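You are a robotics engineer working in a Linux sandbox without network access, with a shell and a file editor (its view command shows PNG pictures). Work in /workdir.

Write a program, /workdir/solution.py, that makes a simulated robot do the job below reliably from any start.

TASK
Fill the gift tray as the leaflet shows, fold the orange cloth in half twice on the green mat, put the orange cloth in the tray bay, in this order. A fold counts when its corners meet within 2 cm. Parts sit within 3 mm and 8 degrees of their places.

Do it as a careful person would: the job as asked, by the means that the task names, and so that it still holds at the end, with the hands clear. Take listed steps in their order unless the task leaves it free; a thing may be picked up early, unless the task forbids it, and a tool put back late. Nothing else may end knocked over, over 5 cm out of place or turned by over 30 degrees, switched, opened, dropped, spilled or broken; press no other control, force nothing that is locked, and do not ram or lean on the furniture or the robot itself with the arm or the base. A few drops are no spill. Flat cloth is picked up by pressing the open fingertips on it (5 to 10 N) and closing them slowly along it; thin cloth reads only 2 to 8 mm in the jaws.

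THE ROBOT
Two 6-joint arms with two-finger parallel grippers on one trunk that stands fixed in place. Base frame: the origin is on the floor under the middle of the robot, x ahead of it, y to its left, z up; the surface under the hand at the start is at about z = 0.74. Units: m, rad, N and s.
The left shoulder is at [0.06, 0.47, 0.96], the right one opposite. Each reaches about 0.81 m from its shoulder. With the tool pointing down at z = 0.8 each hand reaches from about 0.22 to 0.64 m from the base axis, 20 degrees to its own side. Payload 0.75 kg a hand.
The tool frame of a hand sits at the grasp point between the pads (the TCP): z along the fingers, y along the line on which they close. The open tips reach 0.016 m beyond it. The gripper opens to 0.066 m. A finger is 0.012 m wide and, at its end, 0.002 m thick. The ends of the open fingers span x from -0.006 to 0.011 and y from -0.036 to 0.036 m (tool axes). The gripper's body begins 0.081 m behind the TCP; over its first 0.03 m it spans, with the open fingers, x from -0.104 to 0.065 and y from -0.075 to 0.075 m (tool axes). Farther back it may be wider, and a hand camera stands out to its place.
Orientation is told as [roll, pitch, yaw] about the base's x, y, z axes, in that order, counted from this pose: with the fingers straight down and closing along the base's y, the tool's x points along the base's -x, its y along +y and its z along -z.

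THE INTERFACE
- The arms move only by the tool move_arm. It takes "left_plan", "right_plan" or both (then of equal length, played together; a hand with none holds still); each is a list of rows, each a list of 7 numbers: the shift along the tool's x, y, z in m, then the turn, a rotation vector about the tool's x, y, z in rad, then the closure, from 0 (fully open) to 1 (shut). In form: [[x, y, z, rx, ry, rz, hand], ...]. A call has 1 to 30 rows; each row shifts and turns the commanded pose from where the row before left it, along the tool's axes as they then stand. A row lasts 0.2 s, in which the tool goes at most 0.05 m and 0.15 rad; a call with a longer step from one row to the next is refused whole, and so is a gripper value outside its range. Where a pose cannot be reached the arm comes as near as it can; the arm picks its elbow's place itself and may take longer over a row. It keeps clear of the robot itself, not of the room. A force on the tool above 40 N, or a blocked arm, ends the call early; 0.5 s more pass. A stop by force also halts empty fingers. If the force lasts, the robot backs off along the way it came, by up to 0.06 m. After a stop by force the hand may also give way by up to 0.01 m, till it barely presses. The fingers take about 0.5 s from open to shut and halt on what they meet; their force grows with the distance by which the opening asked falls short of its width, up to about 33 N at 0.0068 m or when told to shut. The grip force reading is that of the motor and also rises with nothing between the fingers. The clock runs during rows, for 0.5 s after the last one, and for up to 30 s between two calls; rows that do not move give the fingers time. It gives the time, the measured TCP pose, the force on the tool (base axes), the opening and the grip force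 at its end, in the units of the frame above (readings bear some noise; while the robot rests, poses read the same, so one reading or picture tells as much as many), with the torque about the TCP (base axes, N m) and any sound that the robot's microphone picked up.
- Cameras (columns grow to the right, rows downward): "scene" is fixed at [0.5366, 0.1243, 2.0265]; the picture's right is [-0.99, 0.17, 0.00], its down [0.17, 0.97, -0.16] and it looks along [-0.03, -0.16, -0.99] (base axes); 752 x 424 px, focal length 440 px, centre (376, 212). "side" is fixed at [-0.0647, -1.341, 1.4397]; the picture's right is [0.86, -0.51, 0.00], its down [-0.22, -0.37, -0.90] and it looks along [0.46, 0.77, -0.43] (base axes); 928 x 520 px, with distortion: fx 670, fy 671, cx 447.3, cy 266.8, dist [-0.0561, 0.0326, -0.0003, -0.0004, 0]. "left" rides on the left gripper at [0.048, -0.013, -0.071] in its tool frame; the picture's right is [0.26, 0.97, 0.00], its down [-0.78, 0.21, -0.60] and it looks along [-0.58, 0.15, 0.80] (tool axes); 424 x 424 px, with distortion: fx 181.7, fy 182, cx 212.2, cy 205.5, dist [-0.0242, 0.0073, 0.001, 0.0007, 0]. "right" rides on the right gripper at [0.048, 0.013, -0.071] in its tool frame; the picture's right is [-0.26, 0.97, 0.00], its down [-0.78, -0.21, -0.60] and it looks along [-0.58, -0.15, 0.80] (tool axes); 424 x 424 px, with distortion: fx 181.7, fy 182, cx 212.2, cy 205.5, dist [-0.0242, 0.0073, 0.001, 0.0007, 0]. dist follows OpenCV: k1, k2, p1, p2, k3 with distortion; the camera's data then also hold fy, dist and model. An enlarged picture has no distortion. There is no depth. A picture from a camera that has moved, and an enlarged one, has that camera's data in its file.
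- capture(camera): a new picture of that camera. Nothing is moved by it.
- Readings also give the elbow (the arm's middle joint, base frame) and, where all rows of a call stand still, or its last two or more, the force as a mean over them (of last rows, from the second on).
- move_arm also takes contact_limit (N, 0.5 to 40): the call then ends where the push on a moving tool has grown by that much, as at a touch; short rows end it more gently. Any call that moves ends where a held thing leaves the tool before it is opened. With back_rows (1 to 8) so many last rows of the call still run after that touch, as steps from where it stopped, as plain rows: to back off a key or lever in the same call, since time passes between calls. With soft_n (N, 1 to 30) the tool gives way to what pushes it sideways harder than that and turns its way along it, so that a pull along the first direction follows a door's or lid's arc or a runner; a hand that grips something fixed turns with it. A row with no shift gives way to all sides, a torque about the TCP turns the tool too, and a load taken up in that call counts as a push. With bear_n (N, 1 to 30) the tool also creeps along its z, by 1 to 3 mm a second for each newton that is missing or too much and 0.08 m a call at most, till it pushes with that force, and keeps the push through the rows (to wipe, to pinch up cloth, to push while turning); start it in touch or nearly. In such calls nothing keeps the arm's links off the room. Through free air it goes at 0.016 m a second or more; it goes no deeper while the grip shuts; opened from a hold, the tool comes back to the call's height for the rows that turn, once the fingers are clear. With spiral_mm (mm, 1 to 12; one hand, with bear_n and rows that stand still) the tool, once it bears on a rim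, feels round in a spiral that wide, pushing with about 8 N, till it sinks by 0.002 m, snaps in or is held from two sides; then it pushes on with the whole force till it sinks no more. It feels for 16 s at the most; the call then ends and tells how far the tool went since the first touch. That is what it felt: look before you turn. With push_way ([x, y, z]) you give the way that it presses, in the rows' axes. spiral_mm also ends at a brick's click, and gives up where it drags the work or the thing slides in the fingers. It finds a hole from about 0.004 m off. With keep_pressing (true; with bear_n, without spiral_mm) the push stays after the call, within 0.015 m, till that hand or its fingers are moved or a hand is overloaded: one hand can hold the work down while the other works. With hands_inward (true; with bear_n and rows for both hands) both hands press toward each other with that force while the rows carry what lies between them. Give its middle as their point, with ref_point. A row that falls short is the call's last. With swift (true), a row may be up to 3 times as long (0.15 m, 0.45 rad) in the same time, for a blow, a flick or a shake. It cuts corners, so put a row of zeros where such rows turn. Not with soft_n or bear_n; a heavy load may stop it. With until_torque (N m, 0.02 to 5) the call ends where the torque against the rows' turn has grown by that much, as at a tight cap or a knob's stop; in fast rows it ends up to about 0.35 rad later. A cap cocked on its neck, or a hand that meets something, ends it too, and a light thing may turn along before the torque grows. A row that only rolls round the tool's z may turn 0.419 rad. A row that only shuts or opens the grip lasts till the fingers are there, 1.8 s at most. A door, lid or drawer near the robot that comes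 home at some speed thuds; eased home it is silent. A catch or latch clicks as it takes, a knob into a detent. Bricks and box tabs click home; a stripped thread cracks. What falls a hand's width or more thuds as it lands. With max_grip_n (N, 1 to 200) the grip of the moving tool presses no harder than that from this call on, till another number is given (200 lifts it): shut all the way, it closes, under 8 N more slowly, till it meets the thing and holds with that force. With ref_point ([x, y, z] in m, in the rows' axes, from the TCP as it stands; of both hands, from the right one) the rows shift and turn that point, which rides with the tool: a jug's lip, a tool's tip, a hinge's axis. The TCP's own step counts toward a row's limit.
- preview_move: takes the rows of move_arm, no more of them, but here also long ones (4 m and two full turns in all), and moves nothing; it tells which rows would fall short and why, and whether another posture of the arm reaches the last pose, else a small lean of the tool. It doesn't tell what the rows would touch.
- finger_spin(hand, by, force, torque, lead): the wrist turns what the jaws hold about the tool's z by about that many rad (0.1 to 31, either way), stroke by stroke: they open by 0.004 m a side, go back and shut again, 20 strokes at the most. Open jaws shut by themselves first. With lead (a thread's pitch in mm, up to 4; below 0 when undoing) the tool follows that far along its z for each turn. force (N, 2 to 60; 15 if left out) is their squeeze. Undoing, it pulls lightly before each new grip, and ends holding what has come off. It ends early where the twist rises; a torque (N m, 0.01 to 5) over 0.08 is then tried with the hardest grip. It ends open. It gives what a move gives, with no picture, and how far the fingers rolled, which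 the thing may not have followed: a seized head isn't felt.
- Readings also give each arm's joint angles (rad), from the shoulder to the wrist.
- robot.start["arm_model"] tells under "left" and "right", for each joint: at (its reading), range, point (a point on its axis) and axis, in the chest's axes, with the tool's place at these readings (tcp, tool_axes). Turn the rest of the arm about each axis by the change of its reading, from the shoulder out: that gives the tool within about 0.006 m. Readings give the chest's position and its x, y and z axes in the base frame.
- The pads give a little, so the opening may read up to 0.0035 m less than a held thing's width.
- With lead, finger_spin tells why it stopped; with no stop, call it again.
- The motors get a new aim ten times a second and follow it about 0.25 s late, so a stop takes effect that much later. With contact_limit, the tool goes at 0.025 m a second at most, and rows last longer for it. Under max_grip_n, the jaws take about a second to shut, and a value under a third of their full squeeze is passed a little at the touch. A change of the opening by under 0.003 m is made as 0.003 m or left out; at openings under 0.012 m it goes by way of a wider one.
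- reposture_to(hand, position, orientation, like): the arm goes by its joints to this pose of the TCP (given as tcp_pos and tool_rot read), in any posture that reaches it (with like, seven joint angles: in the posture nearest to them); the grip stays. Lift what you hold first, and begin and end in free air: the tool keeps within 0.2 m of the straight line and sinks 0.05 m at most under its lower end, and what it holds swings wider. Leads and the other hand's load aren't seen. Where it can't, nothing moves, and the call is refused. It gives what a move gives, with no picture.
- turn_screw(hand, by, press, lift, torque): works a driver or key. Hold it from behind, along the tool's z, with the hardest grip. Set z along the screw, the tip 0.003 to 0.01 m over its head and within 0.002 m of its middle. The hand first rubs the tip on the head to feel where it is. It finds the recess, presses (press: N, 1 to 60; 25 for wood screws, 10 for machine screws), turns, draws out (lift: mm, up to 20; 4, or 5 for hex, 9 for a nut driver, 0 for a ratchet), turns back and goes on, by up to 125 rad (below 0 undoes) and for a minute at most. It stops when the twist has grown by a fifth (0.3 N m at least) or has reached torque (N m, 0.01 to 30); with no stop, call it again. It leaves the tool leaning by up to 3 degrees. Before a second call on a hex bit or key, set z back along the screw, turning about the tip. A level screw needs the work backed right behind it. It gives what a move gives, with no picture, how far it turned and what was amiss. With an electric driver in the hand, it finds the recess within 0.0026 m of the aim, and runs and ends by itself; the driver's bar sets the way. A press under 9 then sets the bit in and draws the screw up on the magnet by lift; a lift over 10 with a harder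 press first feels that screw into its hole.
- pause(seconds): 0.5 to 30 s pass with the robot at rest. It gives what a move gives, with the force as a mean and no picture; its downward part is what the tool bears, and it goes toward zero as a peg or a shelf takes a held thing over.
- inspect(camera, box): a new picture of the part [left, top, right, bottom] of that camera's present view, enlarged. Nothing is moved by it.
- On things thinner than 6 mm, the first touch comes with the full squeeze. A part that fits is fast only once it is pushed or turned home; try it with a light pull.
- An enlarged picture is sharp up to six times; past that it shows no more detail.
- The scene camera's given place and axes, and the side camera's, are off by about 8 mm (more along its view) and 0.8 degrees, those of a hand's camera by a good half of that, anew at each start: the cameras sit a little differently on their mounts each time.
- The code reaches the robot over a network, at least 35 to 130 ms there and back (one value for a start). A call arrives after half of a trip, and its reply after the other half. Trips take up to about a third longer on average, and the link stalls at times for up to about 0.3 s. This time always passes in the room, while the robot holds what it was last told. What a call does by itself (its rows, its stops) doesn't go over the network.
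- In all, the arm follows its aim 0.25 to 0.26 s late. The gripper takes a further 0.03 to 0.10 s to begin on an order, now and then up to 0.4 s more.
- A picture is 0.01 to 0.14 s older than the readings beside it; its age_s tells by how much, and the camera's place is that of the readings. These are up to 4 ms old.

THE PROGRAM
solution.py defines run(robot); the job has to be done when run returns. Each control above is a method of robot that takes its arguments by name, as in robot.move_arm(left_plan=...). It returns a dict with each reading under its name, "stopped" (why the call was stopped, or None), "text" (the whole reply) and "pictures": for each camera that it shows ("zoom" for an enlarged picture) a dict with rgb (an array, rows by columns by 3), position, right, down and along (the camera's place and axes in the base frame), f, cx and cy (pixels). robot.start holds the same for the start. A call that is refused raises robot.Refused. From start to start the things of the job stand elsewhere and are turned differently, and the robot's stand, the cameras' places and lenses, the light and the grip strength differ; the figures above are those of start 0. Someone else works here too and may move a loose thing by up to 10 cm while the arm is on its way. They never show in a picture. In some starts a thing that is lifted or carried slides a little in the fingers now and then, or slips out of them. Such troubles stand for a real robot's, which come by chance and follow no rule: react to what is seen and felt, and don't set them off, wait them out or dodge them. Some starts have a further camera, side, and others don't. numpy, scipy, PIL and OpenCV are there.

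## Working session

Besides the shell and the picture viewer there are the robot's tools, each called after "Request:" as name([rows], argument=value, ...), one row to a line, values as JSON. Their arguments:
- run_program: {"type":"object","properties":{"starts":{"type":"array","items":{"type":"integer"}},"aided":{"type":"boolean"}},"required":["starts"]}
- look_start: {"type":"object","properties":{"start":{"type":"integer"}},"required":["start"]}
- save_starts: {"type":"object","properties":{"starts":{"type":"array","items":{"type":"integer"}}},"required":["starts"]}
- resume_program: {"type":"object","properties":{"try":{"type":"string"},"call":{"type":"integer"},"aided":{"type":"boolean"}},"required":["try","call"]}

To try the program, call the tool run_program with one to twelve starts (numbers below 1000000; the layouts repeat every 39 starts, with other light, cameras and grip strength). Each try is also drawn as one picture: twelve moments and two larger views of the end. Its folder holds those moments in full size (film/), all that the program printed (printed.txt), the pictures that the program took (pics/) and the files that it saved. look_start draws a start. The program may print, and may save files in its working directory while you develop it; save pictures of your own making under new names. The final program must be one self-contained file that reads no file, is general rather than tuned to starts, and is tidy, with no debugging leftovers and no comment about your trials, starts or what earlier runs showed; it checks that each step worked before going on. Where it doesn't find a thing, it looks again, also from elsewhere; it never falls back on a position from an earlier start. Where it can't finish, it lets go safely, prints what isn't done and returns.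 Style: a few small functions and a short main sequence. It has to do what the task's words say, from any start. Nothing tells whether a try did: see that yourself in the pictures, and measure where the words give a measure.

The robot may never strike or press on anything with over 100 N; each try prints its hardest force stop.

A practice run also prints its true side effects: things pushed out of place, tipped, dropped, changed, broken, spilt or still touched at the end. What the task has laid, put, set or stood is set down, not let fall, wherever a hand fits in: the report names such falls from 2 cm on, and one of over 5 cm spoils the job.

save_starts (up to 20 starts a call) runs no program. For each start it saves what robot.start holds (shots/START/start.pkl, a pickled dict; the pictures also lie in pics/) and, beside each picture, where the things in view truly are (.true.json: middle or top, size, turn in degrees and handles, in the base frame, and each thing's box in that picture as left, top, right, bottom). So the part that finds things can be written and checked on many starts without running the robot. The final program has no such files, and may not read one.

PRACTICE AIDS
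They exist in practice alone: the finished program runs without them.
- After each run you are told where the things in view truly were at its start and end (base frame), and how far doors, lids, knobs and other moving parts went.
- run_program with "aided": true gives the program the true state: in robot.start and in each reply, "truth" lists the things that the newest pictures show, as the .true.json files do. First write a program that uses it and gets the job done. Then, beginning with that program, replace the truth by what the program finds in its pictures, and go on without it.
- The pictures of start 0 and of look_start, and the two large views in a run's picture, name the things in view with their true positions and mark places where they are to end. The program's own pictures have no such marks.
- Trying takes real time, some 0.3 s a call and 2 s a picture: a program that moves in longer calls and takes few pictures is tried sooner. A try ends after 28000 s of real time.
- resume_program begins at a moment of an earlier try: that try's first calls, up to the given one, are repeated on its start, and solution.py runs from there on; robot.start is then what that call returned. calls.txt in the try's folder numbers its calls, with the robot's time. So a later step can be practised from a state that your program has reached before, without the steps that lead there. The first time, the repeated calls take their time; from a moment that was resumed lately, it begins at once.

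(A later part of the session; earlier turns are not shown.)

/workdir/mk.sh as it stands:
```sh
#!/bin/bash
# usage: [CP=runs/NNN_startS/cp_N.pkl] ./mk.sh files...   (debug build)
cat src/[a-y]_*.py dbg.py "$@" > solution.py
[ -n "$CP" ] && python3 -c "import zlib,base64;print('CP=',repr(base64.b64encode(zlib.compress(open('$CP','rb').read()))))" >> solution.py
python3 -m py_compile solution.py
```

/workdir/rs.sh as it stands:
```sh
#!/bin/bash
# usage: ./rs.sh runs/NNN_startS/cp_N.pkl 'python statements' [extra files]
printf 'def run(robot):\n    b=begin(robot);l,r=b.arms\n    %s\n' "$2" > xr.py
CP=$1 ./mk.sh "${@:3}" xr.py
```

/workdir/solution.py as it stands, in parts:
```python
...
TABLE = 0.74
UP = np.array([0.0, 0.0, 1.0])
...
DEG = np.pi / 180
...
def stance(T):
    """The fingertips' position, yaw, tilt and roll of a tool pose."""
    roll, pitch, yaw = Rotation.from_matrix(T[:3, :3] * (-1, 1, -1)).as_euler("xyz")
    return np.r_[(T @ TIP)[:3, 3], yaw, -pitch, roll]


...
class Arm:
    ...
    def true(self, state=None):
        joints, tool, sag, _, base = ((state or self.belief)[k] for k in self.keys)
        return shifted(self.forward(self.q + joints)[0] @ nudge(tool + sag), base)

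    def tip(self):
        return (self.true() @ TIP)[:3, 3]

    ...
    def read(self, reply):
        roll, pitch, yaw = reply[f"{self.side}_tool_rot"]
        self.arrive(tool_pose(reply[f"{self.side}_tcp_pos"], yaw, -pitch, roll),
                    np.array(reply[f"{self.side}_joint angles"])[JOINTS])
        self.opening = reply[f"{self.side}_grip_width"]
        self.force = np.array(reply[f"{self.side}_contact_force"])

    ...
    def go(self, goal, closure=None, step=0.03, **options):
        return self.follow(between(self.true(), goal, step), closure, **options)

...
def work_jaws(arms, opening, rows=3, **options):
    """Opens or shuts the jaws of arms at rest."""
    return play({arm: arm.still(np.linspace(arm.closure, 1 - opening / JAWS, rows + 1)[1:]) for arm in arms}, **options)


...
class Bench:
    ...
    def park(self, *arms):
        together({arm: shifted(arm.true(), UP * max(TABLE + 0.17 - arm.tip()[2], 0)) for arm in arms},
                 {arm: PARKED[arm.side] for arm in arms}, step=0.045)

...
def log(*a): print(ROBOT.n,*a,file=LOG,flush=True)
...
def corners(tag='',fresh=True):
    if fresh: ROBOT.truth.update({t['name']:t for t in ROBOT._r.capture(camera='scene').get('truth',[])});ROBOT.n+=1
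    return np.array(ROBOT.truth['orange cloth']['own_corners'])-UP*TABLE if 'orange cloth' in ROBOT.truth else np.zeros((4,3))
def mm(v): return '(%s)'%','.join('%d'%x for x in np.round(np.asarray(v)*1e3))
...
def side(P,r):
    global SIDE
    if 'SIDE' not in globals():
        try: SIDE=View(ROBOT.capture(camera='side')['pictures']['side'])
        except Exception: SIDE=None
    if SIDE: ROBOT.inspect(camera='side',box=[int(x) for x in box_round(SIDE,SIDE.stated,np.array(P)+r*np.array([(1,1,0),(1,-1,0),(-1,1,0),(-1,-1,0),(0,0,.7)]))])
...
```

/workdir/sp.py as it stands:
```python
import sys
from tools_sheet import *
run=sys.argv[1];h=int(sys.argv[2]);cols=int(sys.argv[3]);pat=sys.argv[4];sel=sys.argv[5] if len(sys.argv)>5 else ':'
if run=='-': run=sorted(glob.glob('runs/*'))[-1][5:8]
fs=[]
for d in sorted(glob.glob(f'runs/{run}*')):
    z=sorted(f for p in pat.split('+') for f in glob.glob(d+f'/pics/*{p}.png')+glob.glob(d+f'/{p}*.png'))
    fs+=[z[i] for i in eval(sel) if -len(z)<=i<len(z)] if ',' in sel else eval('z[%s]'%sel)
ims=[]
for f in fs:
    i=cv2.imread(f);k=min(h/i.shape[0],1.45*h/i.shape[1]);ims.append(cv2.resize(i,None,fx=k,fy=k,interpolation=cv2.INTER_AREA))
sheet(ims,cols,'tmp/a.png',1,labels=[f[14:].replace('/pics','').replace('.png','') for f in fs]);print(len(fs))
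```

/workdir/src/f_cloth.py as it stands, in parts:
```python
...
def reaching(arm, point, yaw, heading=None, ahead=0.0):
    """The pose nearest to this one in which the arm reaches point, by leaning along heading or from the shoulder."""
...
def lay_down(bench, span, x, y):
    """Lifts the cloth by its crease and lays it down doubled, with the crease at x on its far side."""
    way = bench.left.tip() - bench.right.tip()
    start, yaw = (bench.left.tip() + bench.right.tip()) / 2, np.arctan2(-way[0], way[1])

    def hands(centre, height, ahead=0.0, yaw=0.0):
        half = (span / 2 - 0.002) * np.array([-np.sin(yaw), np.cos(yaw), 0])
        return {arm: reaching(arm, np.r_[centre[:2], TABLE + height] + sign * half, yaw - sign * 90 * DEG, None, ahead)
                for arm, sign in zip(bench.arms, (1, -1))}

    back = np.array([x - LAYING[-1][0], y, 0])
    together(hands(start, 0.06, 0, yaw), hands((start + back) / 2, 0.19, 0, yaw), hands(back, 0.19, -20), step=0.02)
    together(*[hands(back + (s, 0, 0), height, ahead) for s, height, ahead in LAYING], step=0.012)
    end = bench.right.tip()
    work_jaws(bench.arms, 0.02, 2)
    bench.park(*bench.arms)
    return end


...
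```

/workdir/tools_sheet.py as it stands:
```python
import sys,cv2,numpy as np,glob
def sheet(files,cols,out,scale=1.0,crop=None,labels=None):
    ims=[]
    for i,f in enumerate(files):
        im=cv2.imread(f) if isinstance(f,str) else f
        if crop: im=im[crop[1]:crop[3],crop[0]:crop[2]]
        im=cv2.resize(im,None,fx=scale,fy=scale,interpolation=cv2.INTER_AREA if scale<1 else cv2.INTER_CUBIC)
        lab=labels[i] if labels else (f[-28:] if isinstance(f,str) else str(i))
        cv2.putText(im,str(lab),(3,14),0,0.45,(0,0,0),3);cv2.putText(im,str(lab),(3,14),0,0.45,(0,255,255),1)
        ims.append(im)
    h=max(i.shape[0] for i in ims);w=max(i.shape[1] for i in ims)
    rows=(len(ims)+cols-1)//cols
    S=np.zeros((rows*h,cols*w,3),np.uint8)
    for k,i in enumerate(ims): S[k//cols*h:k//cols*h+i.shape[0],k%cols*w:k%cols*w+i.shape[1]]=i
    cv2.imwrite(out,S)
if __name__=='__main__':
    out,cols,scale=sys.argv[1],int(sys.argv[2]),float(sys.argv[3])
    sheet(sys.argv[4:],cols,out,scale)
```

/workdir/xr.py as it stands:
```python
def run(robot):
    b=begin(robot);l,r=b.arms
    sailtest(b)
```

View /workdir/tmp/a.png

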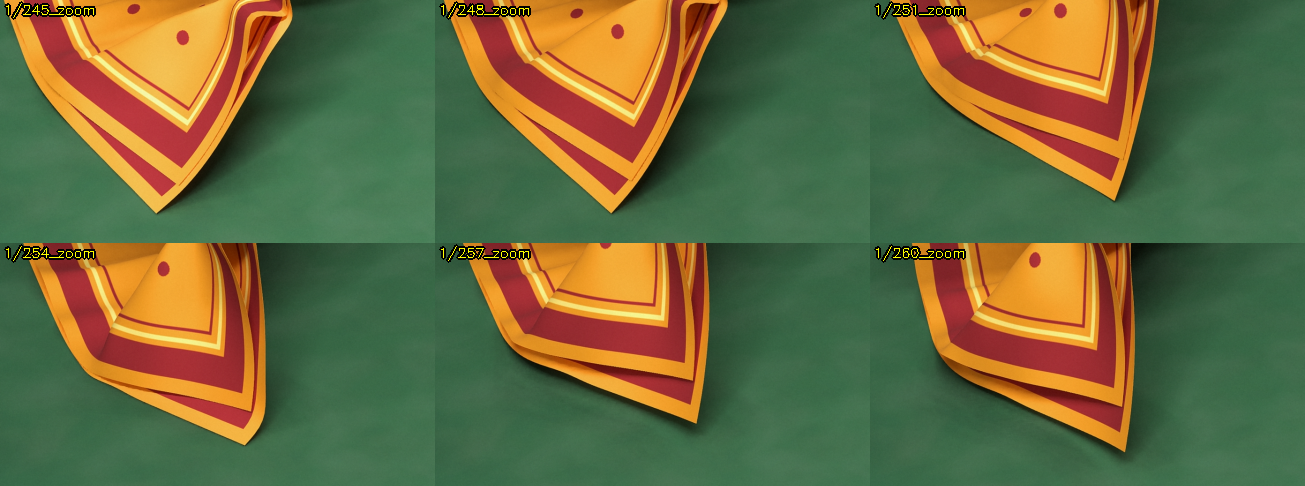

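```bash
cd /workdir; ls -tr x[0-9]*.py y*.py w*.py z*.py | while read f; do echo "$f: $(grep -o '^def [a-z_0-9A-Z]*' $f | cut -c5- | tr '\n' ' ')"; done | grep -v ': run $'; ls old; ls runs | sed 's/_start/:/' | tr '\n' ' '
```

```text
x1.py: pinch run 
x3r.py: preview trial run 
x6r.py: ws down close test run 
x8.py: ws down close axes toward ridge_pinch hang_lay 
x9r.py: ends report run 
x10r.py: press_close run 
x11r.py: ends report run 
x12r.py: sweep push_rows run 
x13r.py: touch run 
x15r.py: ridge_drag run 
x16r.py: low_pose scoop run 
x17r.py: tuck see run 
x20.py: topcal topmap extent lay fold_1 strip fold_2 
x21.py: mid spread one_lay fold_2one along finish2 fold_2seq walk take2 iron 
x2.py: together both_go tip_pose tip leaned pinch park prep fold1 
x23.py: fin sw rep letgo spine_at rehang corner_O path_to by_corner rolled 
x24.py: fin2 sw2 rep by_loop 
x25.py: sw3 rep fold_1k 
x22.py: fold_1y flip double swing 
x18.py: tuck see light hang pressed gaps crease1 
x26.py: edges grip1 hang1 away 
x27.py: grip2 hang2 fin_pose sw4 rep 
x28.py: hang3 repinch sail pairs lpath peek low_finger scoop glide two hoist four js slay take_loop to_bay 
x29.py: rp repinch2 flipy finish_flip loop_y drag rows_checked 
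y4.py: hands2 rel hoist trace_lay variant flat 
y6.py: H aim arc loop_at arc2 
y7.py: scoop2 t1 
y9.py: cocked run 
z2.py: rel peek grab drag 
z3.py: ear scoop2 spy 
z5.py: play 
z6.py: lift2 flip 
z4.py: outmost scoop3 flip flip 
w1.py: outmost lift2 scoop3 flip 
w2.py: lift2 scoop3 swing hands slay 
w3.py: hands swing slay 
w4.py: flip 
w6.py: pv probe 
w5.py: lift2 scoop4 ear flip 
y5.py: fold1 fold2 bay 
w7.py: d12 lift3 
w8.py: gather 
w9.py: sailtest 
f_cloth_v1.py
src1
003:5 004:5 005:0 006:8 007:17 008:17 009:13 009:34 009:4 010:0 010:10 010:13 010:8 011:2 011:20 011:30 012:15 012:21 012:30 013:21 013:27 013:35 013:5 013:7 014:2 014:20 014:30 015:15 015:2 015:20 015:30 016:15 016:2 016:20 016:30 017:34 018:15 018:2 018:20 018:30 019:15 019:2 019:20 019:5 020:15 021:15 021:2 021:20 021:30 022:2 022:20 023:2 023:20 023:30 024:20 025:15 025:2 025:20 025:27 025:30 026:1 026:16 026:4 026:6 026:9 027:20 027:30 028:15 028:2 028:20 028:30 029:15 029:20 029:30 030:15 030:20 030:30 031:15 031:2 031:20 031:30 032:30 033:30 034:30 035:30 036:30 037:30 038:30 039:20 039:30 040:30 041:30 042:30 043:30 044:30 045:20 045:30 046:20 047:20 047:27 047:30 048:15 048:20 048:27 048:30 049:20 049:30 050:30 051:20 052:15 052:20 052:27 052:30 053:20 053:27 053:30 054:20 054:30 055:20 055:27 055:30 056:30 057:30 058:30 059:30 060:30 061:30 062:30 063:20 063:27 063:30 064:20 065:12 065:16 065:19 065:24 065:26 065:36 065:4 065:8 066:24 067:12 068:30 069:30 070:0 071:0 072:12 072:16 072:19 072:26 072:30 072:36 073:16 074:16 075:16 076:16 077:16 078:16 079:16 080:16 081:1 081:20 081:26 081:27 081:7 081:8 082:27 082:7 083:20 083:27 083:7 083:8 084:27 085:27 086:27 087:27 088:27 089:26 090:1 091:1 092:1 093:1 094:1 095:1 096:1 097:1 098:1 099:1 100:1 101:1 102:1 103:1 104:1 105:1 106:1 107:1 108:1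 109:1 110:1 111:1 112:1 113:1 114:1 114:26 115:1 116:1 117:1 118:1 119:1 
```

```bash
cd /workdir; cat x27.py | cut -c1-260; grep -l "def sw4" runs/*/solution.py | tr '\n' ' '; grep -l "def by_corner" runs/*/solution.py | head -3
```

```text
XS,YS=.45,.02
LAY2=[(0,.158),(.05,.125),(.115,.07),(.17,.02),(.19,.006)]
def grip2(x):
    l,r=x.l,x.r;topcal(x);C=x.truth();u,v,yaw=axes(C);c=C.mean(0);c[2]=TABLE
    g=leaned(l,c+v*.02,yaw-90*DEG);l.go(shifted(g,UP*.09));x.calib(l,quiet=True)
    tuck(x,{l:g},.05,.008);park(x);C=x.truth();C[:,2]=TABLE
    A,B=extent(topmap(x,c),C.mean(0),v)
    G={l:leaned(l,A-v*.022,yaw-90*DEG),r:leaned(r,B+v*.022,yaw+90*DEG)}
    pressed(x,G,.042,2);x.v['ins']=(A-tip(l))@v+(tip(r)-B)@v;x.cp('pinched')
def hang2(x,taut=-.003,way=LAY2,skew=0):
    P=Pair(x);P.half=(.34-x.v['ins'])/2+taut
    turn=90*DEG;n=np.array([1.,0,0]);s0=np.array([XS,YS,0])-n*way[-1][0]
    P.go((P.c,P.ang,.06,0),(P.c*.5+s0*.5,P.ang,.19,0),(s0,turn,.19,0),step=.025)
    lay(P,s0,n,turn,way);edges(x,'   laid');x.v['ends']=[tip(x.l),tip(x.r)];x.v['sw']=(0,0,.006,0)
def fin_pose(x,an,dr,h,ld):
    A,B=(np.r_[p[:2],TABLE] for p in x.v['ends']);O=(A+B)/2;R=np.linalg.norm(A-B)/2;rr=np.sqrt((R+dr)**2-(h-.008)**2)
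    return toward(x.r,O+rr*np.array([-np.sin(an),-np.cos(an),0])+UP*h,90*DEG-an-ld)
def sw4(x,*ways,tag=True):
    a=x.r;path=[]
    for w in ways:
        w=np.array([w[0]*DEG,w[1]*MM,w[2]*MM,w[3]*DEG]);s=np.array(x.v['sw'])
        k=int(max(np.linalg.norm((w-s)[:3]*(.145,1,1))/.011,abs(w[0]+w[3]-s[0]-s[3])/.09))+1
        path+=[fin_pose(x,*(s+(w-s)*t)) for t in np.linspace(0,1,k+1)[1:]]
        x.v['sw']=tuple(w)
    a.play(a.rows(path,1))
    if a.reply['stopped']: print(a.reply['stopped'][:100])
    if tag: rep(x,str(ways[-1]))
def rep(x,tag,a=None):
    C=x.truth();d=(C-C[3])*1e3
    print(tag,'bottom %d,%d'%tuple(C[3,:2]*1e3),' '.join('(%d,%d,%d)'%(*d[i].round(),) for i in (0,1,2)),'max',round(1e3*max(np.linalg.norm(a-b) for a in C for b in C)))
runs/053_start20/solution.py runs/053_start27/solution.py runs/053_start30/solution.py runs/054_start20/solution.py runs/054_start30/solution.py runs/055_start20/solution.py runs/055_start27/solution.py runs/055_start30/solution.py runs/056_start30/solution.py runs/057_start30/solution.py runs/058_start30/solution.py runs/059_start30/solution.py runs/060_start30/solution.py runs/061_start30/solution.py runs/062_start30/solution.py runs/063_start20/solution.py runs/063_start27/solution.py runs/063_start30/solution.py runs/064_start20/solution.py runs/043_start30/solution.py
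runs/044_start30/solution.py
runs/045_start20/solution.py
```

```bash
cd /workdir; for r in 053_start20 053_start27 054_start20 055_start20; do echo == $r; cat runs/$r/printed.txt | cut -c1-170 | tail -14; done; python3 sp.py 053 250 5 zoom -5:
```

```text
== 053_start20
checkpoint pinched 24
   laid bottom 338 top 335 left [-2. -3. -2.] right [-8.  0. -1.] hands 282 Fy 6.5 -8.0 1.6 1.6
checkpoint laid 27
(90, 0, 40, 0) bottom 319,191 (-1,2,1) (-46,-288,11) (-55,-300,17) max 307
checkpoint 90 32
(120, 0, 70, 0) bottom 320,191 (0,4,1) (-71,-165,0) (-83,-174,0) max 196
(140, 0, 80, 0) bottom 320,191 (0,4,1) (-51,-98,0) (-62,-102,0) max 123
checkpoint 140 37
(180, 0, 25, 0) bottom 321,192 (3,6,1) (0,-15,7) (-9,-12,6) max 22
end r t=73 [0.444 0.147 0.785] Fz 3.0 w 0.0016 23.4 
let go bottom 321,193 (4,5,1) (0,-7,1) (-12,2,0) max 16
checkpoint let go 49
== 053_start27
checkpoint pinched 24
   laid bottom 338 top 336 left [-4. -7. -1.] right [ 0. -5. -1.] hands 282 Fy 6.2 -8.5 1.7 1.7
checkpoint laid 27
(90, 0, 40, 0) bottom 322,187 (2,6,1) (-42,-273,0) (-49,-294,2) max 304
checkpoint 90 32
(120, 0, 70, 0) bottom 322,187 (3,7,1) (-69,-170,0) (-82,-180,0) max 205
(140, 0, 80, 0) bottom 322,188 (4,6,1) (-47,-106,0) (-62,-99,1) max 124
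checkpoint 140 37
(180, 0, 25, 0) bottom 323,188 (7,8,0) (2,-20,1) (5,10,1) max 30
end r t=75 [0.447 0.15  0.781] Fz 1.9 w 0.0019 33.2 
let go bottom 323,188 (7,7,1) (1,-22,1) (1,12,1) max 34
checkpoint let go 49
== 054_start20
checkpoint pinched 24
   laid bottom 337 top 338 left [ 7.  0. -1.] right [ 3. -1.  0.] hands 285 Fy 3.4 -4.7 1.6 1.6
light l t=58 miss [-0.1  0.5  2.2] [-0.1 -0.3  0.2] Fz 5.1 w 0.0018 18.8 
repinched L (478,9,2) right pair (365,-38,3) (2,3,6) left pair (316,296,0) (-7,-3,0) 1.8 20.0
checkpoint repinched 36
35 L (449,25,85) right pair (362,-34,25) (1,5,0) left pair (316,296,0) (-8,-3,0) 1.6 20.0
60 L (397,28,139) right pair (322,-34,66) (3,5,0) left pair (324,288,0) (-8,-1,0) 1.6 20.0
85 L (333,28,161) right pair (258,-28,83) (-13,13,7) left pair (336,278,0) (-9,2,1) 1.6 20.0
up L (327,-21,204) right pair (341,-70,97) (-44,-28,11) left pair (325,194,0) (-8,5,1) 1.6 20.0
== 055_start20
checkpoint pinched 24
   laid bottom 339 top 337 left [23.  4. -3.] right [ 5.  5. -1.] hands 291 Fy 3.4 1.9 1.6 1.6
released L (469,298,78) right pair (346,-30,0) (-4,-4,1) left pair (322,306,0) (-24,-6,0) 19.4 20.0
checkpoint released 31
light l t=63 miss [-4.5 -0.3  2.5] [1.  0.2 0.1] Fz 4.2 w 0.002 6.4 
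repinched L (472,4,3) right pair (362,-37,0) (-2,-4,1) left pair (324,298,0) (-23,-7,1) 2.0 20.0
checkpoint repinched 39
(-25, 10, 80) L (453,18,74) right pair (364,-38,16) (-1,-2,7) left pair (321,296,1) (-24,-7,2) 1.8 20.0
(-60, 10, 120) L (417,14,121) right pair (332,-44,58) (-2,-1,7) left pair (330,282,1) (-24,-6,2) 1.8 20.0
(-110, 10, 145) L (368,13,145) right pair (291,-46,75) (-6,3,6) left pair (335,268,0) (-24,-2,1) 1.8 20.0
15
```

View /workdir/tmp/a.png

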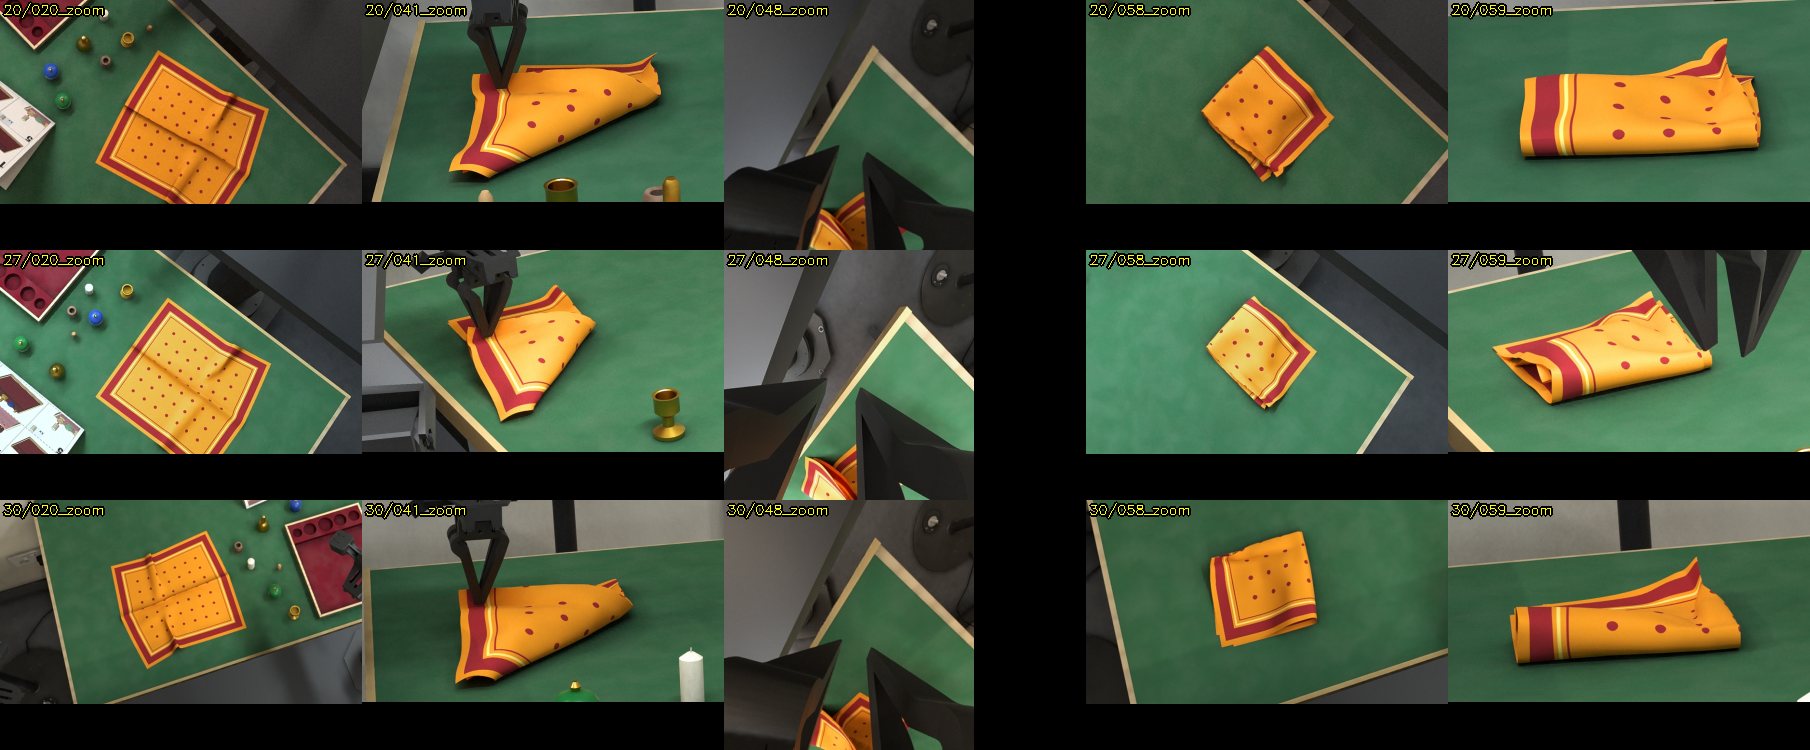

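```bash
cd /workdir; cat off.py; cat w6.py; cat runs/107_start1/log.txt | grep '\*' | cut -c1-200; grep -h "shut\|drag\|BAY\|FOLD2" runs/08[1-9]*/log.txt runs/09*/log.txt runs/10*/log.txt | grep "C3 (" | grep max | cut -c1-120 | head -50
```

```text
import pickle,numpy as np
exec(open('src/a_geom.py').read());exec(open('src/b_arm.py').read());exec(open('src/c_chart.py').read());exec(open('src/d_bench.py').read());exec(open('src/e_parts.py').read());exec(open('src/f_cloth.py').read())
np.set_printoptions(suppress=True,linewidth=200,precision=3)
class R: start=pickle.load(open('shots/1/start.pkl','rb'))
B=Belief();L,Rr=[Arm(R,B,s) for s in('left','right')]
def boxp(x,y,z): return np.array([(a,b,c) for a in np.linspace(*x,7) for b in np.linspace(*y,7) for c in np.linspace(*z,5)])
BODY=np.vstack([boxp((-.028,.028),(-.075,.075),(-.081,-.115)),boxp((-.104,.035),(-.04,.04),(-.081,-.111)),boxp((-.13,.035),(-.04,.04),(-.11,-.17)),boxp((.035,.07),(-.03,.03),(-.06,-.1)),boxp((-.025,.025),(-.042,.042),(-.04,-.081))])
def check(l,r):
    a,b=carry(l,BODY),carry(r,BODY);q=[arm.solve(T,arm.comfortable(T)) for arm,T in((L,l),(Rr,r))]
    print('gap %d low %d %d stretch %.3f %.3f'%(1e3*np.linalg.norm(a[:,None]-b[None],axis=-1).min(),1e3*(a[:,2].min()-TABLE),1e3*(b[:,2].min()-TABLE),L.stretch(l),Rr.stretch(r)),np.round(q[0]/DEG)[3:],np.round(q[1]/DEG)[3:])
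def track(ways,ql,qr):
    """ways: list of (left pose,right pose)"""
    prev=None
    for l,r in ways:
        lo=[9,9];gap=9;st=[0,0]
        if prev:
            n=max(len(between(prev[0],l,.02)),len(between(prev[1],r,.02)));P=zip(between(prev[0],l,.02,n),between(prev[1],r,.02,n))
        else: P=[(l,r)]
        for a,b in P:
            ql,qr=L.solve(a,ql),Rr.solve(b,qr);lo=np.minimum(lo,[ql[4],qr[4]]);st=np.maximum(st,[L.stretch(a),Rr.stretch(b)])
            A,Bb=carry(a,BODY),carry(b,BODY);gap=min(gap,np.linalg.norm(A[:,None]-Bb[None],axis=-1).min())
        print('gap %d low %d %d stretch %.3f %.3f q5 %d %d'%(1e3*gap,1e3*(A[:,2].min()-TABLE),1e3*(Bb[:,2].min()-TABLE),*st,*(lo/DEG)),np.round(ql/DEG)[3:],np.round(qr/DEG)[3:]);prev=l,r
def pv(arm,poses):
    T=arm.true();rows=[]
    for G in poses:
        rows.append([*map(float,six(inv(T)@G)),1.0]);T=G
    return ROBOT.preview_move(**{arm.side+'_plan':rows})
def probe(b):
    r=b.right;pre=[leaning((.32,-.07,TABLE+.12),145,50,0),leaning((.33,-.135,TABLE+.17),175,50,0)]
    o=pv(r,pre+[leaning((.32,-.10,TABLE+.115),195,58,0)]);print({k:v for k,v in o.items() if k!='pictures'})
    for y,h in((-.135,.155),(-.10,.115),(-.05,.07),(0,.04),(.04,.02)):
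      for yaw in(175,195,215,235,255,270):
        if yaw<195 and h<.1 or yaw<230 and h<.05 or yaw>240 and h>.1: continue
        s=''
        for pitch in(30,40,48,56,64):
            t=pv(r,pre+[leaning((.32,y,TABLE+h),yaw,pitch,0)])['text'];s+=' %d:%s'%(pitch,'B' if 'body' in t else 'x' if 'row 3' in t.lower() else '.')
        print(y,h,yaw,s)
218 * span 0.106
221 * hung tip (310,-136,157) C1 (-17,1,9) C2 (-18,1,21) C3 (315,72) C0 (4,4,0) 0.002
223 * span 0.115
226 * C3 (314,68) (5,6,3) seen (8,-1)
229 * C3 (314,69) (8,7,5) seen (9,0)
231 * laid tip (348,50,18) C1 (-18,1,7) C2 (-22,11,13) C3 (314,69) C0 (9,10,1) 0.0028
234 * open tip (359,44,18) C1 (-15,11,1) C2 (-16,15,4) C3 (315,68) C0 (12,11,3) 0.0056
239 * FOLD2 C3 (315,68,0) (12,11,1) (26,-7,2) (29,3,5) max 29 open 0.2 w [0.0157, 0.0154]
239 * fell (-7,11) (-4,21)
225 * FOLD2 C3 (304,74,0) (5,6,1) (38,9,1) (26,8,1) max 39 w [0.0199, 0.0202]
232 * shut C3 (304,70,0) (4,7,1) (36,12,1) (23,10,0) max 37 w [0.0199, 0.0022]
235 * drag C3 (312,-193,5) (-27,-18,3) (0,-17,5) (-14,-21,2) max 32 w [0.0199, 0.0022]
239 * BAY C3 (311,-193,5) (-27,-18,1) (0,-15,5) (-16,-22,1) max 32 w [0.0199, 0.0244]
217 * FOLD2 C3 (308,280,25) (19,38,-20) (-3,-264,-24) (-3,-273,-25) max 311 w [0.02, 0.02]
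224 * shut C3 (308,282,23) (21,37,-18) (8,-268,-22) (-3,-276,-23) max 313 w [0.02, 0.0018]
227 * drag C3 (317,-225,18) (1,-3,-2) (-13,-322,-12) (15,-134,9) max 322 w [0.02, 0.0018]
231 * BAY C3 (315,-229,19) (0,-3,-1) (-14,-319,-14) (17,-131,9) max 319 w [0.02, 0.0244]
234 * FOLD2 C3 (318,57,0) (-6,5,1) (14,13,0) (18,19,0) max 27 w [0.0199, 0.0202]
241 * shut C3 (315,49,0) (-8,3,3) (11,13,0) (10,17,0) max 23 w [0.0199, 0.0022]
244 * drag C3 (375,-339,6) (-25,-1,-1) (-9,-10,6) (-19,-10,5) max 25 w [0.0199, 0.0022]
248 * BAY C3 (373,-339,5) (-28,-1,0) (-13,-9,1) (-31,-11,6) max 33 w [0.0199, 0.0238]
377 * FOLD2 C3 (315,52,0) (5,4,1) (1,1,1) (5,9,1) max 10 w [0.0194, 0.0199]
384 * shut C3 (311,42,0) (4,4,1) (0,1,1) (1,9,1) max 9 w [0.0194, 0.0022]
387 * drag C3 (350,-401,5) (-13,-7,1) (-19,-14,1) (-19,-11,1) max 23 w [0.0194, 0.0022]
391 * BAY C3 (350,-402,5) (-15,-7,1) (-20,-13,1) (-21,-9,1) max 23 w [0.0194, 0.024]
256 * FOLD2 C3 (321,50,0) (-4,6,1) (18,18,1) (16,22,0) max 27 w [0.0199, 0.0199]
238 * FOLD2 C3 (287,53,0) (-2,4,1) (34,15,0) (25,19,1) max 37 w [0.0199, 0.0204]
249 * FOLD2 C3 (289,72,0) (0,2,1) (-18,0,11) (-32,-6,10) max 34 w [0.0199, 0.0202]
249 * FOLD2 C3 (285,67,0) (-2,5,1) (-19,6,5) (-30,-3,8) max 31 w [0.0199, 0.0202]
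249 * FOLD2 C3 (305,60,0) (6,7,1) (10,12,2) (-4,8,2) max 15 w [0.0199, 0.0196]
242 * FOLD2 C3 (333,89,0) (9,15,0) (-24,-9,6) (-34,-18,3) max 54 w [0.0092, 0.0199]
238 * FOLD2 C3 (288,68,0) (6,15,1) (6,25,9) (-6,-2,1) max 30 open 0.21 w [0.0196, 0.0204]
239 * FOLD2 C3 (291,68,0) (7,13,1) (5,9,3) (4,-2,3) max 15 open 0.22 w [0.0123, 0.0204]
234 * FOLD2 C3 (290,291,0) (3,3,0) (20,-332,1) (17,-339,0) max 342 open 0.47 w [0.0188, 0.0199]
233 * FOLD2 C3 (395,61,19) (6,7,-19) (-22,-38,32) (-33,-12,9) max 73 open 0.22 w [0.0199, 0.0196]
235 * FOLD2 C3 (380,73,13) (10,-6,-13) (-18,-17,21) (-21,-17,22) max 48 open 0.22 w [0.0199, 0.0202]
245 * FOLD2 C3 (290,96,0) (9,10,1) (16,-3,18) (11,-11,12) max 24 open 0.22 w [0.0146, 0.0196]
238 * FOLD2 C3 (323,59,0) (14,21,0) (103,132,4) (42,80,0) max 167 open 0.22 w [0.0157, 0.0165]
238 * FOLD2 C3 (326,92,0) (10,10,1) (1,-10,4) (6,9,7) max 22 open 0.2 w [0.0157, 0.0157]
239 * FOLD2 C3 (315,68,0) (12,11,1) (26,-7,2) (29,3,5) max 29 open 0.2 w [0.0157, 0.0154]
247 * FOLD2 C3 (335,59,0) (4,4,1) (59,-76,9) (-1,11,11) max 105 open 0.19 w [0.016, 0.0157]
254 * shut C3 (335,53,0) (5,7,0) (61,-68,8) (5,21,11) max 105 open 0.16 w [0.016, 0.0022]
257 * drag C3 (360,-213,5) (-12,-10,2) (-3,-105,7) (-10,20,0) max 125 open 0.15 w [0.016, 0.0022]
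261 * BAY C3 (356,-213,5) (-12,-9,0) (0,-101,7) (-19,22,0) max 124 open 0.16 w [0.016, 0.0241]
```

```bash
cd /workdir; grep -n -A42 "def take_by_fold" old/f_cloth_v1.py | head -50; cat z2.py | cut -c1-240; for r in 084 085 086 087 088 089; do echo == $r; grep '\*' runs/${r}_*/log.txt | cut -c1-130; tail -1 runs/${r}_*/solution.py | cut -c1-1 >/dev/null; grep -A2 "^def run" runs/${r}_*/solution.py | tail -1 | cut -c1-250; done
```

```text
213:def take_by_fold(bench, inside=0.035, opening=0.05, height=-0.002):
214-    """The right hand pins the cloth behind the middle of its last fold and gathers the fold against that finger."""
215-    arm, sheet = bench.right, find_cloth(bench)
216-    cv2.imwrite('fit%03d.jpg' % ROBOT.n, draw(*bench.last)); bench.last = None
217-    fold = sheet.points(bench.belief)[3]
218-    log('square', *[mm(p[:2]) for p in sheet.points(bench.belief)])
219-
220-    def jaws(opening, height):
221-        return leaning(fold + (0, inside - opening / 2, height), 0, 10)
222-
223-    arm.go(jaws(opening, 0.1), 1 - opening / JAWS, step=0.04)
224-    bench.sight(arm)
225-    arm.follow(between(arm.true(), jaws(opening, 0.02), 0.015) + between(jaws(opening, 0.02), jaws(opening, height), 0.004))
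226-    openings = np.r_[np.linspace(opening, 0, 13)[1:], 0, 0]
227-    arm.follow([jaws(w, height) for w in openings], 1 - openings / JAWS)
228-    four(bench, 'shut')
229-
230-
231-def draw_into_bay(bench, height=0.04):
232-    """Draws the folded cloth over the tray's rim and lets go of it in the bay."""
233-    arm, start = bench.right, bench.right.tip()
234-    bay = carry(bench.where(bench.tray), (BAY_X, 0, FLOOR))
235-    way = [(start[0], start[1] - 0.01, TABLE + height), (bay[0], bay[1] + TRAY_Y + 0.01, TABLE + height),
236-           (bay[0], bay[1] + 0.05, TABLE + height), bay + (0, -0.01, 0.015), bay + (0, -0.04, 0.006)]
237-    together(*[{arm: leaning(point, 0, 10)} for point in way], step=0.012); four(bench, 'drag')
238-    work_jaws([arm], 0.024, 3)
239-    arm.go(shifted(arm.true(), UP * 0.05), step=0.01)
240-    bench.park(arm)
def rel(b,tag,first=[]):
    C=corners();D=C[:3]-C[3]
    if not first: first.append(D)
    print(tag,'C3',mm(C[3][:2]),*[mm((d-f)[:2]) for d,f in zip(D,first[0])],'max %d'%(1e3*max(np.linalg.norm(p-q) for p in C for q in C)),b.right.opening)
def peek(b,r=.1):
    side([b.right.tip()*(1,1,0)+(0,.07,TABLE)],r)
def grab(b,along=.5,inside=.035,opening=.05,height=-.002,yaw=0):
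    arm,sheet=b.right,find_cloth(b);b.last=None;P=sheet.points(b.belief);fold=P[3].copy();fold[0]=P[2,0]+along*(P[4,0]-P[2,0])
    def jaws(o,h): return leaning(fold+pose(rotvec=UP*yaw*DEG)[:3,:3]@(0,inside-o/2,h),yaw,10)
    rel(b,'start');arm.go(jaws(opening,.1),1-opening/JAWS,step=.04);b.sight(arm)
    arm.follow(between(arm.true(),jaws(opening,.02),.015)+between(jaws(opening,.02),jaws(opening,height),.004))
    O=np.r_[np.linspace(opening,0,13)[1:],0,0];arm.follow([jaws(w,height) for w in O],1-O/JAWS);rel(b,'shut');peek(b)
def drag(b,way,step=.012,lean=10):
    """way: (dx from the bay's middle or None, y from the near wall, height, yaw)"""
    arm=b.right;s=arm.tip();bay=carry(b.where(b.tray),(BAY_X,0,FLOOR))
    for dx,y,h,yaw in way:
        arm.go(leaning((s[0] if dx is None else bay[0]+dx,s[1]-.01 if y is None else bay[1]+TRAY_Y+y,TABLE+h),yaw,lean),step=step);rel(b,'y %s h %s'%(y,h));peek(b)
    work_jaws([arm],.024,3);arm.go(shifted(arm.true(),UP*.05),step=.01);b.park(arm);rel(b,'END')
    x,y=b.belief['tray'][:2];b.from_above((x-.16,y-.13),(x+.1,y+.13),.01)
== 084
    grab(b);drag(b,[(None,None,.04,0),(0,.13,.04,0),(0,.01,.04,0),(0,-.07,.04,0),(0,-.13,.02,0),(0,-.16,.011,0)])
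== 085
    grab(b);drag(b,[(None,None,.04,0),(0,.13,.04,0),(0,.01,.04,0),(0,-.07,.04,0),(0,-.13,.02,0),(0,-.16,.011,0)])
== 086
    grab(b,.75);drag(b,[(None,None,.015,0),(.0,.17,.015,0),(.0,.13,.035,0),(0,.01,.035,0),(0.02,-.07,.035,0),(0.04,-.13,.02,0),(0.05,-.17,.011,0)])
== 087
    grab(b,.25);drag(b,[(None,None,.015,0),(-.045,.17,.015,0),(-.045,.13,.035,0),(-.045,.01,.035,0),(-.045,-.07,.035,0),(-.045,-.13,.02,0),(-.045,-.17,.011,0)])
== 088
    grab(b,.85);drag(b,[(None,None,.035,0),(.04,.17,.035,0),(.04,.01,.035,0),(0.04,-.07,.035,0),(0.04,-.13,.02,0),(0.04,-.19,.011,0),(0.045,-.18,.011,0),(0.05,-.17,.011,0),(0.055,-.16,.011,0)])
== 089
240 * seen (-3,2) Y (316,55) ear (-6,5,23)
245 * seen (-4,3) Y (316,56) ear (-7,4,23)
256 * FOLD2 C3 (321,50,0) (-4,6,1) (18,18,1) (16,22,0) max 27 w [0.0199, 0.0199]
    scoop2(b,b.sh.points(b.belief)[2]);spy(b);turn_over(b,b.depth-.016);four(b,"FOLD2");stars()
```

```bash
cd /workdir; for r in 084 085 086 087 088; do echo == $r; cat runs/${r}_*/printed.txt | cut -c1-130; done; python3 sp.py 086 230 5 zoom 1:
```

```text
== 084
Traceback (most recent call last):
  File "solution.py", line 1413, in run
    grab(b);drag(b,[(None,None,.04,0),(0,.13,.04,0),(0,.01,.04,0),(0,-.07,.04,0),(0,-.13,.02,0),(0,-.16,.011,0)])
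    ~~~~^^^
  File "solution.py", line 1399, in grab
    arm,sheet=b.right,find_cloth(b);b.last=None;P=sheet.points(b.belief);fold=P[3].copy();fold[0]=P[2,0]+along*(P[4,0]-P[2,0])
                      ~~~~~~~~~~^^^
  File "solution.py", line 1087, in find_cloth
    view, points = cloth_from_above(bench)
                   ~~~~~~~~~~~~~~~~^^^^^^^
  File "solution.py", line 1076, in cloth_from_above
    raise Trouble("the cloth was not found on the mat")
<run_path>.Trouble: the cloth was not found on the mat
== 085
start C3 (315,52) (0,0) (0,0) (0,0) max 10 0.0199
shut C3 (313,42) (-1,2) (-1,1) (-3,2) max 11 0.0019
y None h 0.04 C3 (312,37) (-2,-1) (-4,0) (-6,-1) max 8 0.0019
y 0.13 h 0.04 C3 (339,-139) (-9,-4) (-10,-6) (-8,3) max 18 0.0019
y 0.01 h 0.04 C3 (344,-253) (-12,-6) (-11,-7) (-7,3) max 19 0.0019
y -0.07 h 0.04 C3 (348,-336) (-15,-5) (-14,-6) (-7,4) max 22 0.0019
y -0.13 h 0.02 C3 (350,-379) (-14,-9) (-14,-10) (-10,-3) max 17 0.0019
y -0.16 h 0.011 C3 (357,-405) (-17,-12) (-18,-15) (-12,-7) max 22 0.0019
END C3 (355,-408) (-22,-12) (-24,-16) (-22,-8) max 27 0.024
== 086
start C3 (315,52) (0,0) (0,0) (0,0) max 10 0.0199
shut C3 (316,44) (-1,0) (-2,1) (-2,2) max 11 0.0022
y None h 0.015 C3 (316,44) (-1,-2) (0,-1) (-1,-1) max 8 0.0022
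y 0.17 h 0.015 C3 (321,-67) (-10,-16) (-9,-13) (-10,-15) max 14 0.0022
y 0.13 h 0.035 C3 (322,-112) (-12,-18) (-10,-13) (-11,-15) max 15 0.0022
y 0.01 h 0.035 C3 (321,-231) (-12,-17) (-8,-12) (-9,-15) max 14 0.0022
y -0.07 h 0.035 C3 (342,-309) (-14,-17) (-11,-13) (-11,-16) max 16 0.0022
y -0.13 h 0.02 C3 (358,-371) (-14,-19) (-9,-13) (-11,-16) max 17 0.0022
y -0.17 h 0.011 C3 (370,-407) (-14,-19) (-9,-13) (-10,-15) max 17 0.0022
END C3 (370,-407) (-14,-19) (-9,-13) (-11,-15) max 17 0.0242
== 087
start C3 (315,52) (0,0) (0,0) (0,0) max 10 0.0199
shut C3 (311,45) (-2,-1) (-2,1) (-3,2) max 11 0.0019
y None h 0.015 C3 (304,36) (-4,-3) (-5,-1) (-7,0) max 9 0.0019
y 0.17 h 0.015 C3 (317,-97) (-16,-9) (-15,-14) (-25,-21) max 23 0.0019
y 0.13 h 0.035 C3 (316,-146) (-16,-9) (-15,-18) (-26,-21) max 24 0.0019
y 0.01 h 0.035 C3 (317,-265) (-18,-12) (-15,-17) (-27,-21) max 25 0.0019
y -0.07 h 0.035 C3 (323,-335) (-20,-10) (-18,-17) (-37,-28) max 39 0.0019
y -0.13 h 0.02 C3 (327,-394) (-22,-12) (-19,-17) (-33,-21) max 31 0.0019
y -0.17 h 0.011 C3 (338,-428) (-28,-15) (-27,-23) (-44,-32) max 45 0.0019
END C3 (330,-430) (-32,-18) (-31,-27) (-36,-21) max 39 0.0238
== 088
start C3 (315,52) (0,0) (0,0) (0,0) max 10 0.0199
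shut C3 (316,46) (0,1) (0,1) (1,3) max 13 0.0022
y None h 0.035 C3 (318,45) (0,-1) (1,0) (3,1) max 12 0.0022
y 0.17 h 0.035 C3 (344,-77) (-2,-5) (-2,-2) (-2,-4) max 7 0.0022
y 0.01 h 0.035 C3 (353,-231) (-3,-8) (-4,-4) (3,0) max 16 0.0022
y -0.07 h 0.035 C3 (367,-300) (-3,-10) (-3,-7) (7,-7) max 16 0.0022
y -0.13 h 0.02 C3 (367,-365) (-6,-8) (-8,-4) (-2,-7) max 13 0.0022
y -0.19 h 0.011 C3 (385,-403) (-7,-15) (-7,-13) (3,-16) max 14 0.0022
y -0.18 h 0.011 C3 (382,-406) (-9,-15) (-11,-12) (-2,-14) max 14 0.0022
y -0.17 h 0.011 C3 (379,-407) (-11,-14) (-14,-11) (-9,-10) max 16 0.0022
y -0.16 h 0.011 C3 (377,-407) (-12,-12) (-15,-9) (-11,-6) max 16 0.0022
END C3 (372,-407) (-12,-9) (-14,-3) (-9,5) max 19 0.0245
10
```

View /workdir/tmp/a.png

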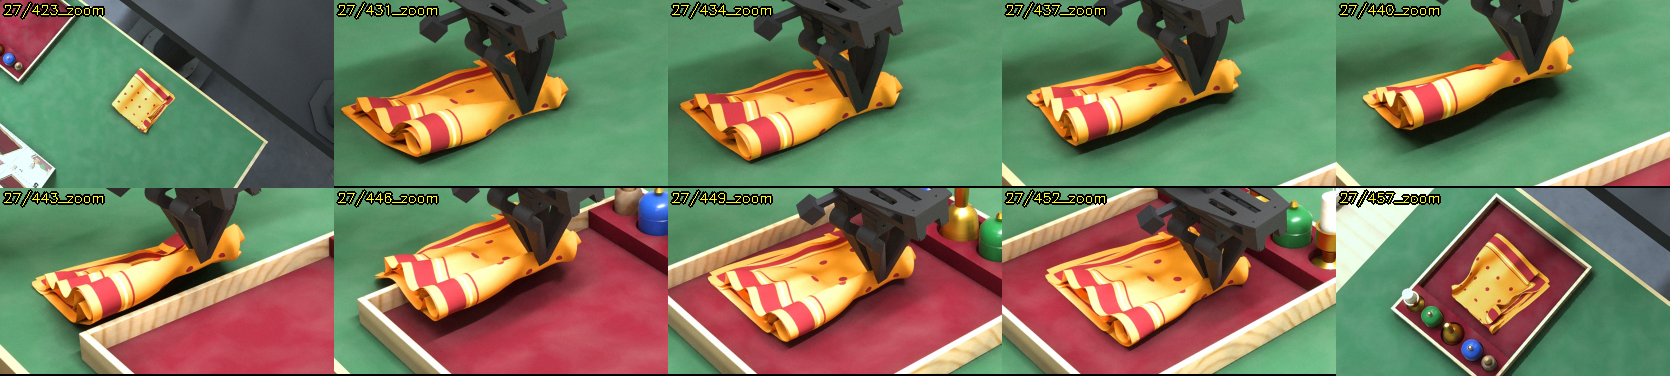

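```bash
cd /workdir; cp src/f_cloth.py old/f_cloth_v2.py; python3 - <<'E'
p='src/f_cloth.py';s=open(p).read()
s=s.replace('''    end = bench.right.tip()
    work_jaws(bench.arms, 0.02, 2)
    bench.park(*bench.arms)
    return end
''','''    work_jaws([bench.left], 0.02, 1)
    bench.park(bench.left)
''')
open(p,'w').write(s)
E
grep checkpoint runs/081_start1/log.txt | tail -7
cat > v1.py <<'E'
def d12(b,tag):
    C=corners();log('*',tag,'tip',mm(b.right.tip()-UP*TABLE),'C2',mm(C[2]),'C1-C2',mm(C[1]-C[2]),'C3',mm(C[3][:2]),'C0-C3',mm(C[0]-C[3]))
def sailtest(b,ways):
    r=b.right;e=r.tip()*(1,1,0)+UP*TABLE;log('*',np.round(stance(r.true())[3:]/DEG))
    for x,y,z,ahead in ways:
        T=reaching(r,e+(x,y,z),90*DEG,90*DEG,ahead);r.go(T,step=.012);d12(b,str(np.round(stance(T)[3:]/DEG)));side([e+(-.09,0,.03)],.09)
E
./rs.sh runs/081_start1/cp_190.pkl 'lay_down(b,SPAN,.445,.145);d12(b,"laid");cp(b,"laid");sailtest(b,[(-.01,0,.06,-15),(-.025,0,.09,-25),(-.045,0,.11,-30),(-.05,-.04,.12,-35),(-.05,-.04,.14,-35),(-.03,-.04,.07,-20)]);stars()' v1.py; S=$(grep -o 'pinched .*' runs/081_start1/log.txt | cut -c9-); sed -i "s/SPAN/$S/" solution.py; tail -c 300 xr.py; echo $S
```

```text
190 checkpoint pinched 0.289
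195 checkpoint fold1
203 checkpoint sail 0.129
212 checkpoint scooped
221 checkpoint laid
226 checkpoint fold2
232 checkpoint loop
def run(robot):
    b=begin(robot);l,r=b.arms
    lay_down(b,SPAN,.445,.145);d12(b,"laid");cp(b,"laid");sailtest(b,[(-.01,0,.06,-15),(-.025,0,.09,-25),(-.045,0,.11,-30),(-.05,-.04,.12,-35),(-.05,-.04,.14,-35),(-.03,-.04,.07,-20)]);stars()
0.289
```

Request:
resume_program(try="081_start1", call=190, aided=true)

```text
start 1: the program ran to its end; ended at 300 s after 24 calls; force stops 0; side effects: gift cloth is still touched; picture: runs/120_start1/film.png
truly, at the start (base frame, m): incense stand middle [0.493, -0.096, 0.757], turned 58.0 degrees; blue powder jar middle [0.398, -0.11, 0.765], turned -89.0 degrees; brass bell middle [0.353, -0.034, 0.779], turned 152.0 degrees; green powder jar middle [0.579, -0.018, 0.765], turned -121.0 degrees; brass candlestick middle [0.477, -0.012, 0.763], turned -71.0 degrees; white candle middle [0.261, -0.127, 0.765], turned -165.0 degrees; stubby incense stick middle [0.26, -0.024, 0.758], turned -95.0 degrees; orange cloth middle [0.484, 0.206, 0.742], its own corners [[0.321, 0.377, 0.74], [0.307, 0.048, 0.74], [0.647, 0.033, 0.74], [0.661, 0.363, 0.74]], 100% lying open; green mat top [0.547, 0.02, 0.74], turned -90.0 degrees; tray bay top [0.365, -0.285, 0.745], turned -90.0 degrees; red-lined gift tray middle [0.396, -0.285, 0.752], turned -90.0 degrees
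truly, at the end (base frame, m): incense stand middle [0.511, -0.191, 0.769], turned 57.0 degrees; blue powder jar middle [0.511, -0.232, 0.777], turned -80.0 degrees; brass bell middle [0.513, -0.283, 0.791], turned 151.0 degrees; green powder jar middle [0.511, -0.331, 0.777], turned 148.0 degrees; brass candlestick middle [0.512, -0.377, 0.775], turned -56.0 degrees; white candle middle [0.513, -0.377, 0.807], turned -166.0 degrees; stubby incense stick middle [0.512, -0.191, 0.792], turned -96.0 degrees; orange cloth middle [0.375, 0.053, 0.753], its own corners [[0.326, 0.223, 0.741], [0.358, -0.083, 0.74], [0.387, -0.057, 0.74], [0.321, 0.22, 0.74]], 39% lying open; green mat top [0.547, 0.02, 0.74], turned -90.0 degrees; tray bay top [0.365, -0.285, 0.745], turned -90.0 degrees; red-lined gift tray middle [0.396, -0.285, 0.752], turned -90.0 degrees; leaflet middle [0.781, -0.178, 0.873], turned -89.0 degrees
truly, parts that move: teal box lid flap turns from 90 (shut) to 0 (open) degrees: 0 at the start, 0 to 0 on the way, 0 at the end; teal box left lid wing turns from 90 (shut) to 0 (open) degrees: 0 at the start, 0 to 0 on the way, 0 at the end; teal box lid turns from 90 (shut) to 0 (open) degrees: 0 at the start, 0 to 0 on the way, 0 at the end
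195 * laid tip (445,2,8) C2 (307,-39,0) C1-C2 (-1,6,1) C3 (286,300) C0-C3 (5,4,1)
195 * [91.  7. -5.]
197 * [90. 26. 15.] tip (437,-2,55) C2 (311,-42,0) C1-C2 (2,6,1) C3 (292,296) C0-C3 (5,4,1)
201 * [90. 36. 25.] tip (418,4,87) C2 (321,-42,0) C1-C2 (2,7,1) C3 (299,292) C0-C3 (5,4,1)
204 * [90. 36. 30.] tip (403,2,114) C2 (340,-44,0) C1-C2 (2,8,3) C3 (308,282) C0-C3 (5,4,1)
207 * [90. 30. 35.] tip (392,-38,119) C2 (348,-61,0) C1-C2 (1,3,1) C3 (317,247) C0-C3 (5,3,0)
210 * [90. 31. 35.] tip (396,-36,142) C2 (401,-57,6) C1-C2 (-7,2,12) C3 (319,224) C0-C3 (4,4,0)
213 * [90. 14. 20.] tip (414,-38,68) C2 (387,-56,0) C1-C2 (-29,-27,0) C3 (321,220) C0-C3 (5,3,1)
```

```bash
cd /workdir; python3 sp.py - 260 3 zoom :
```

```text
6
```

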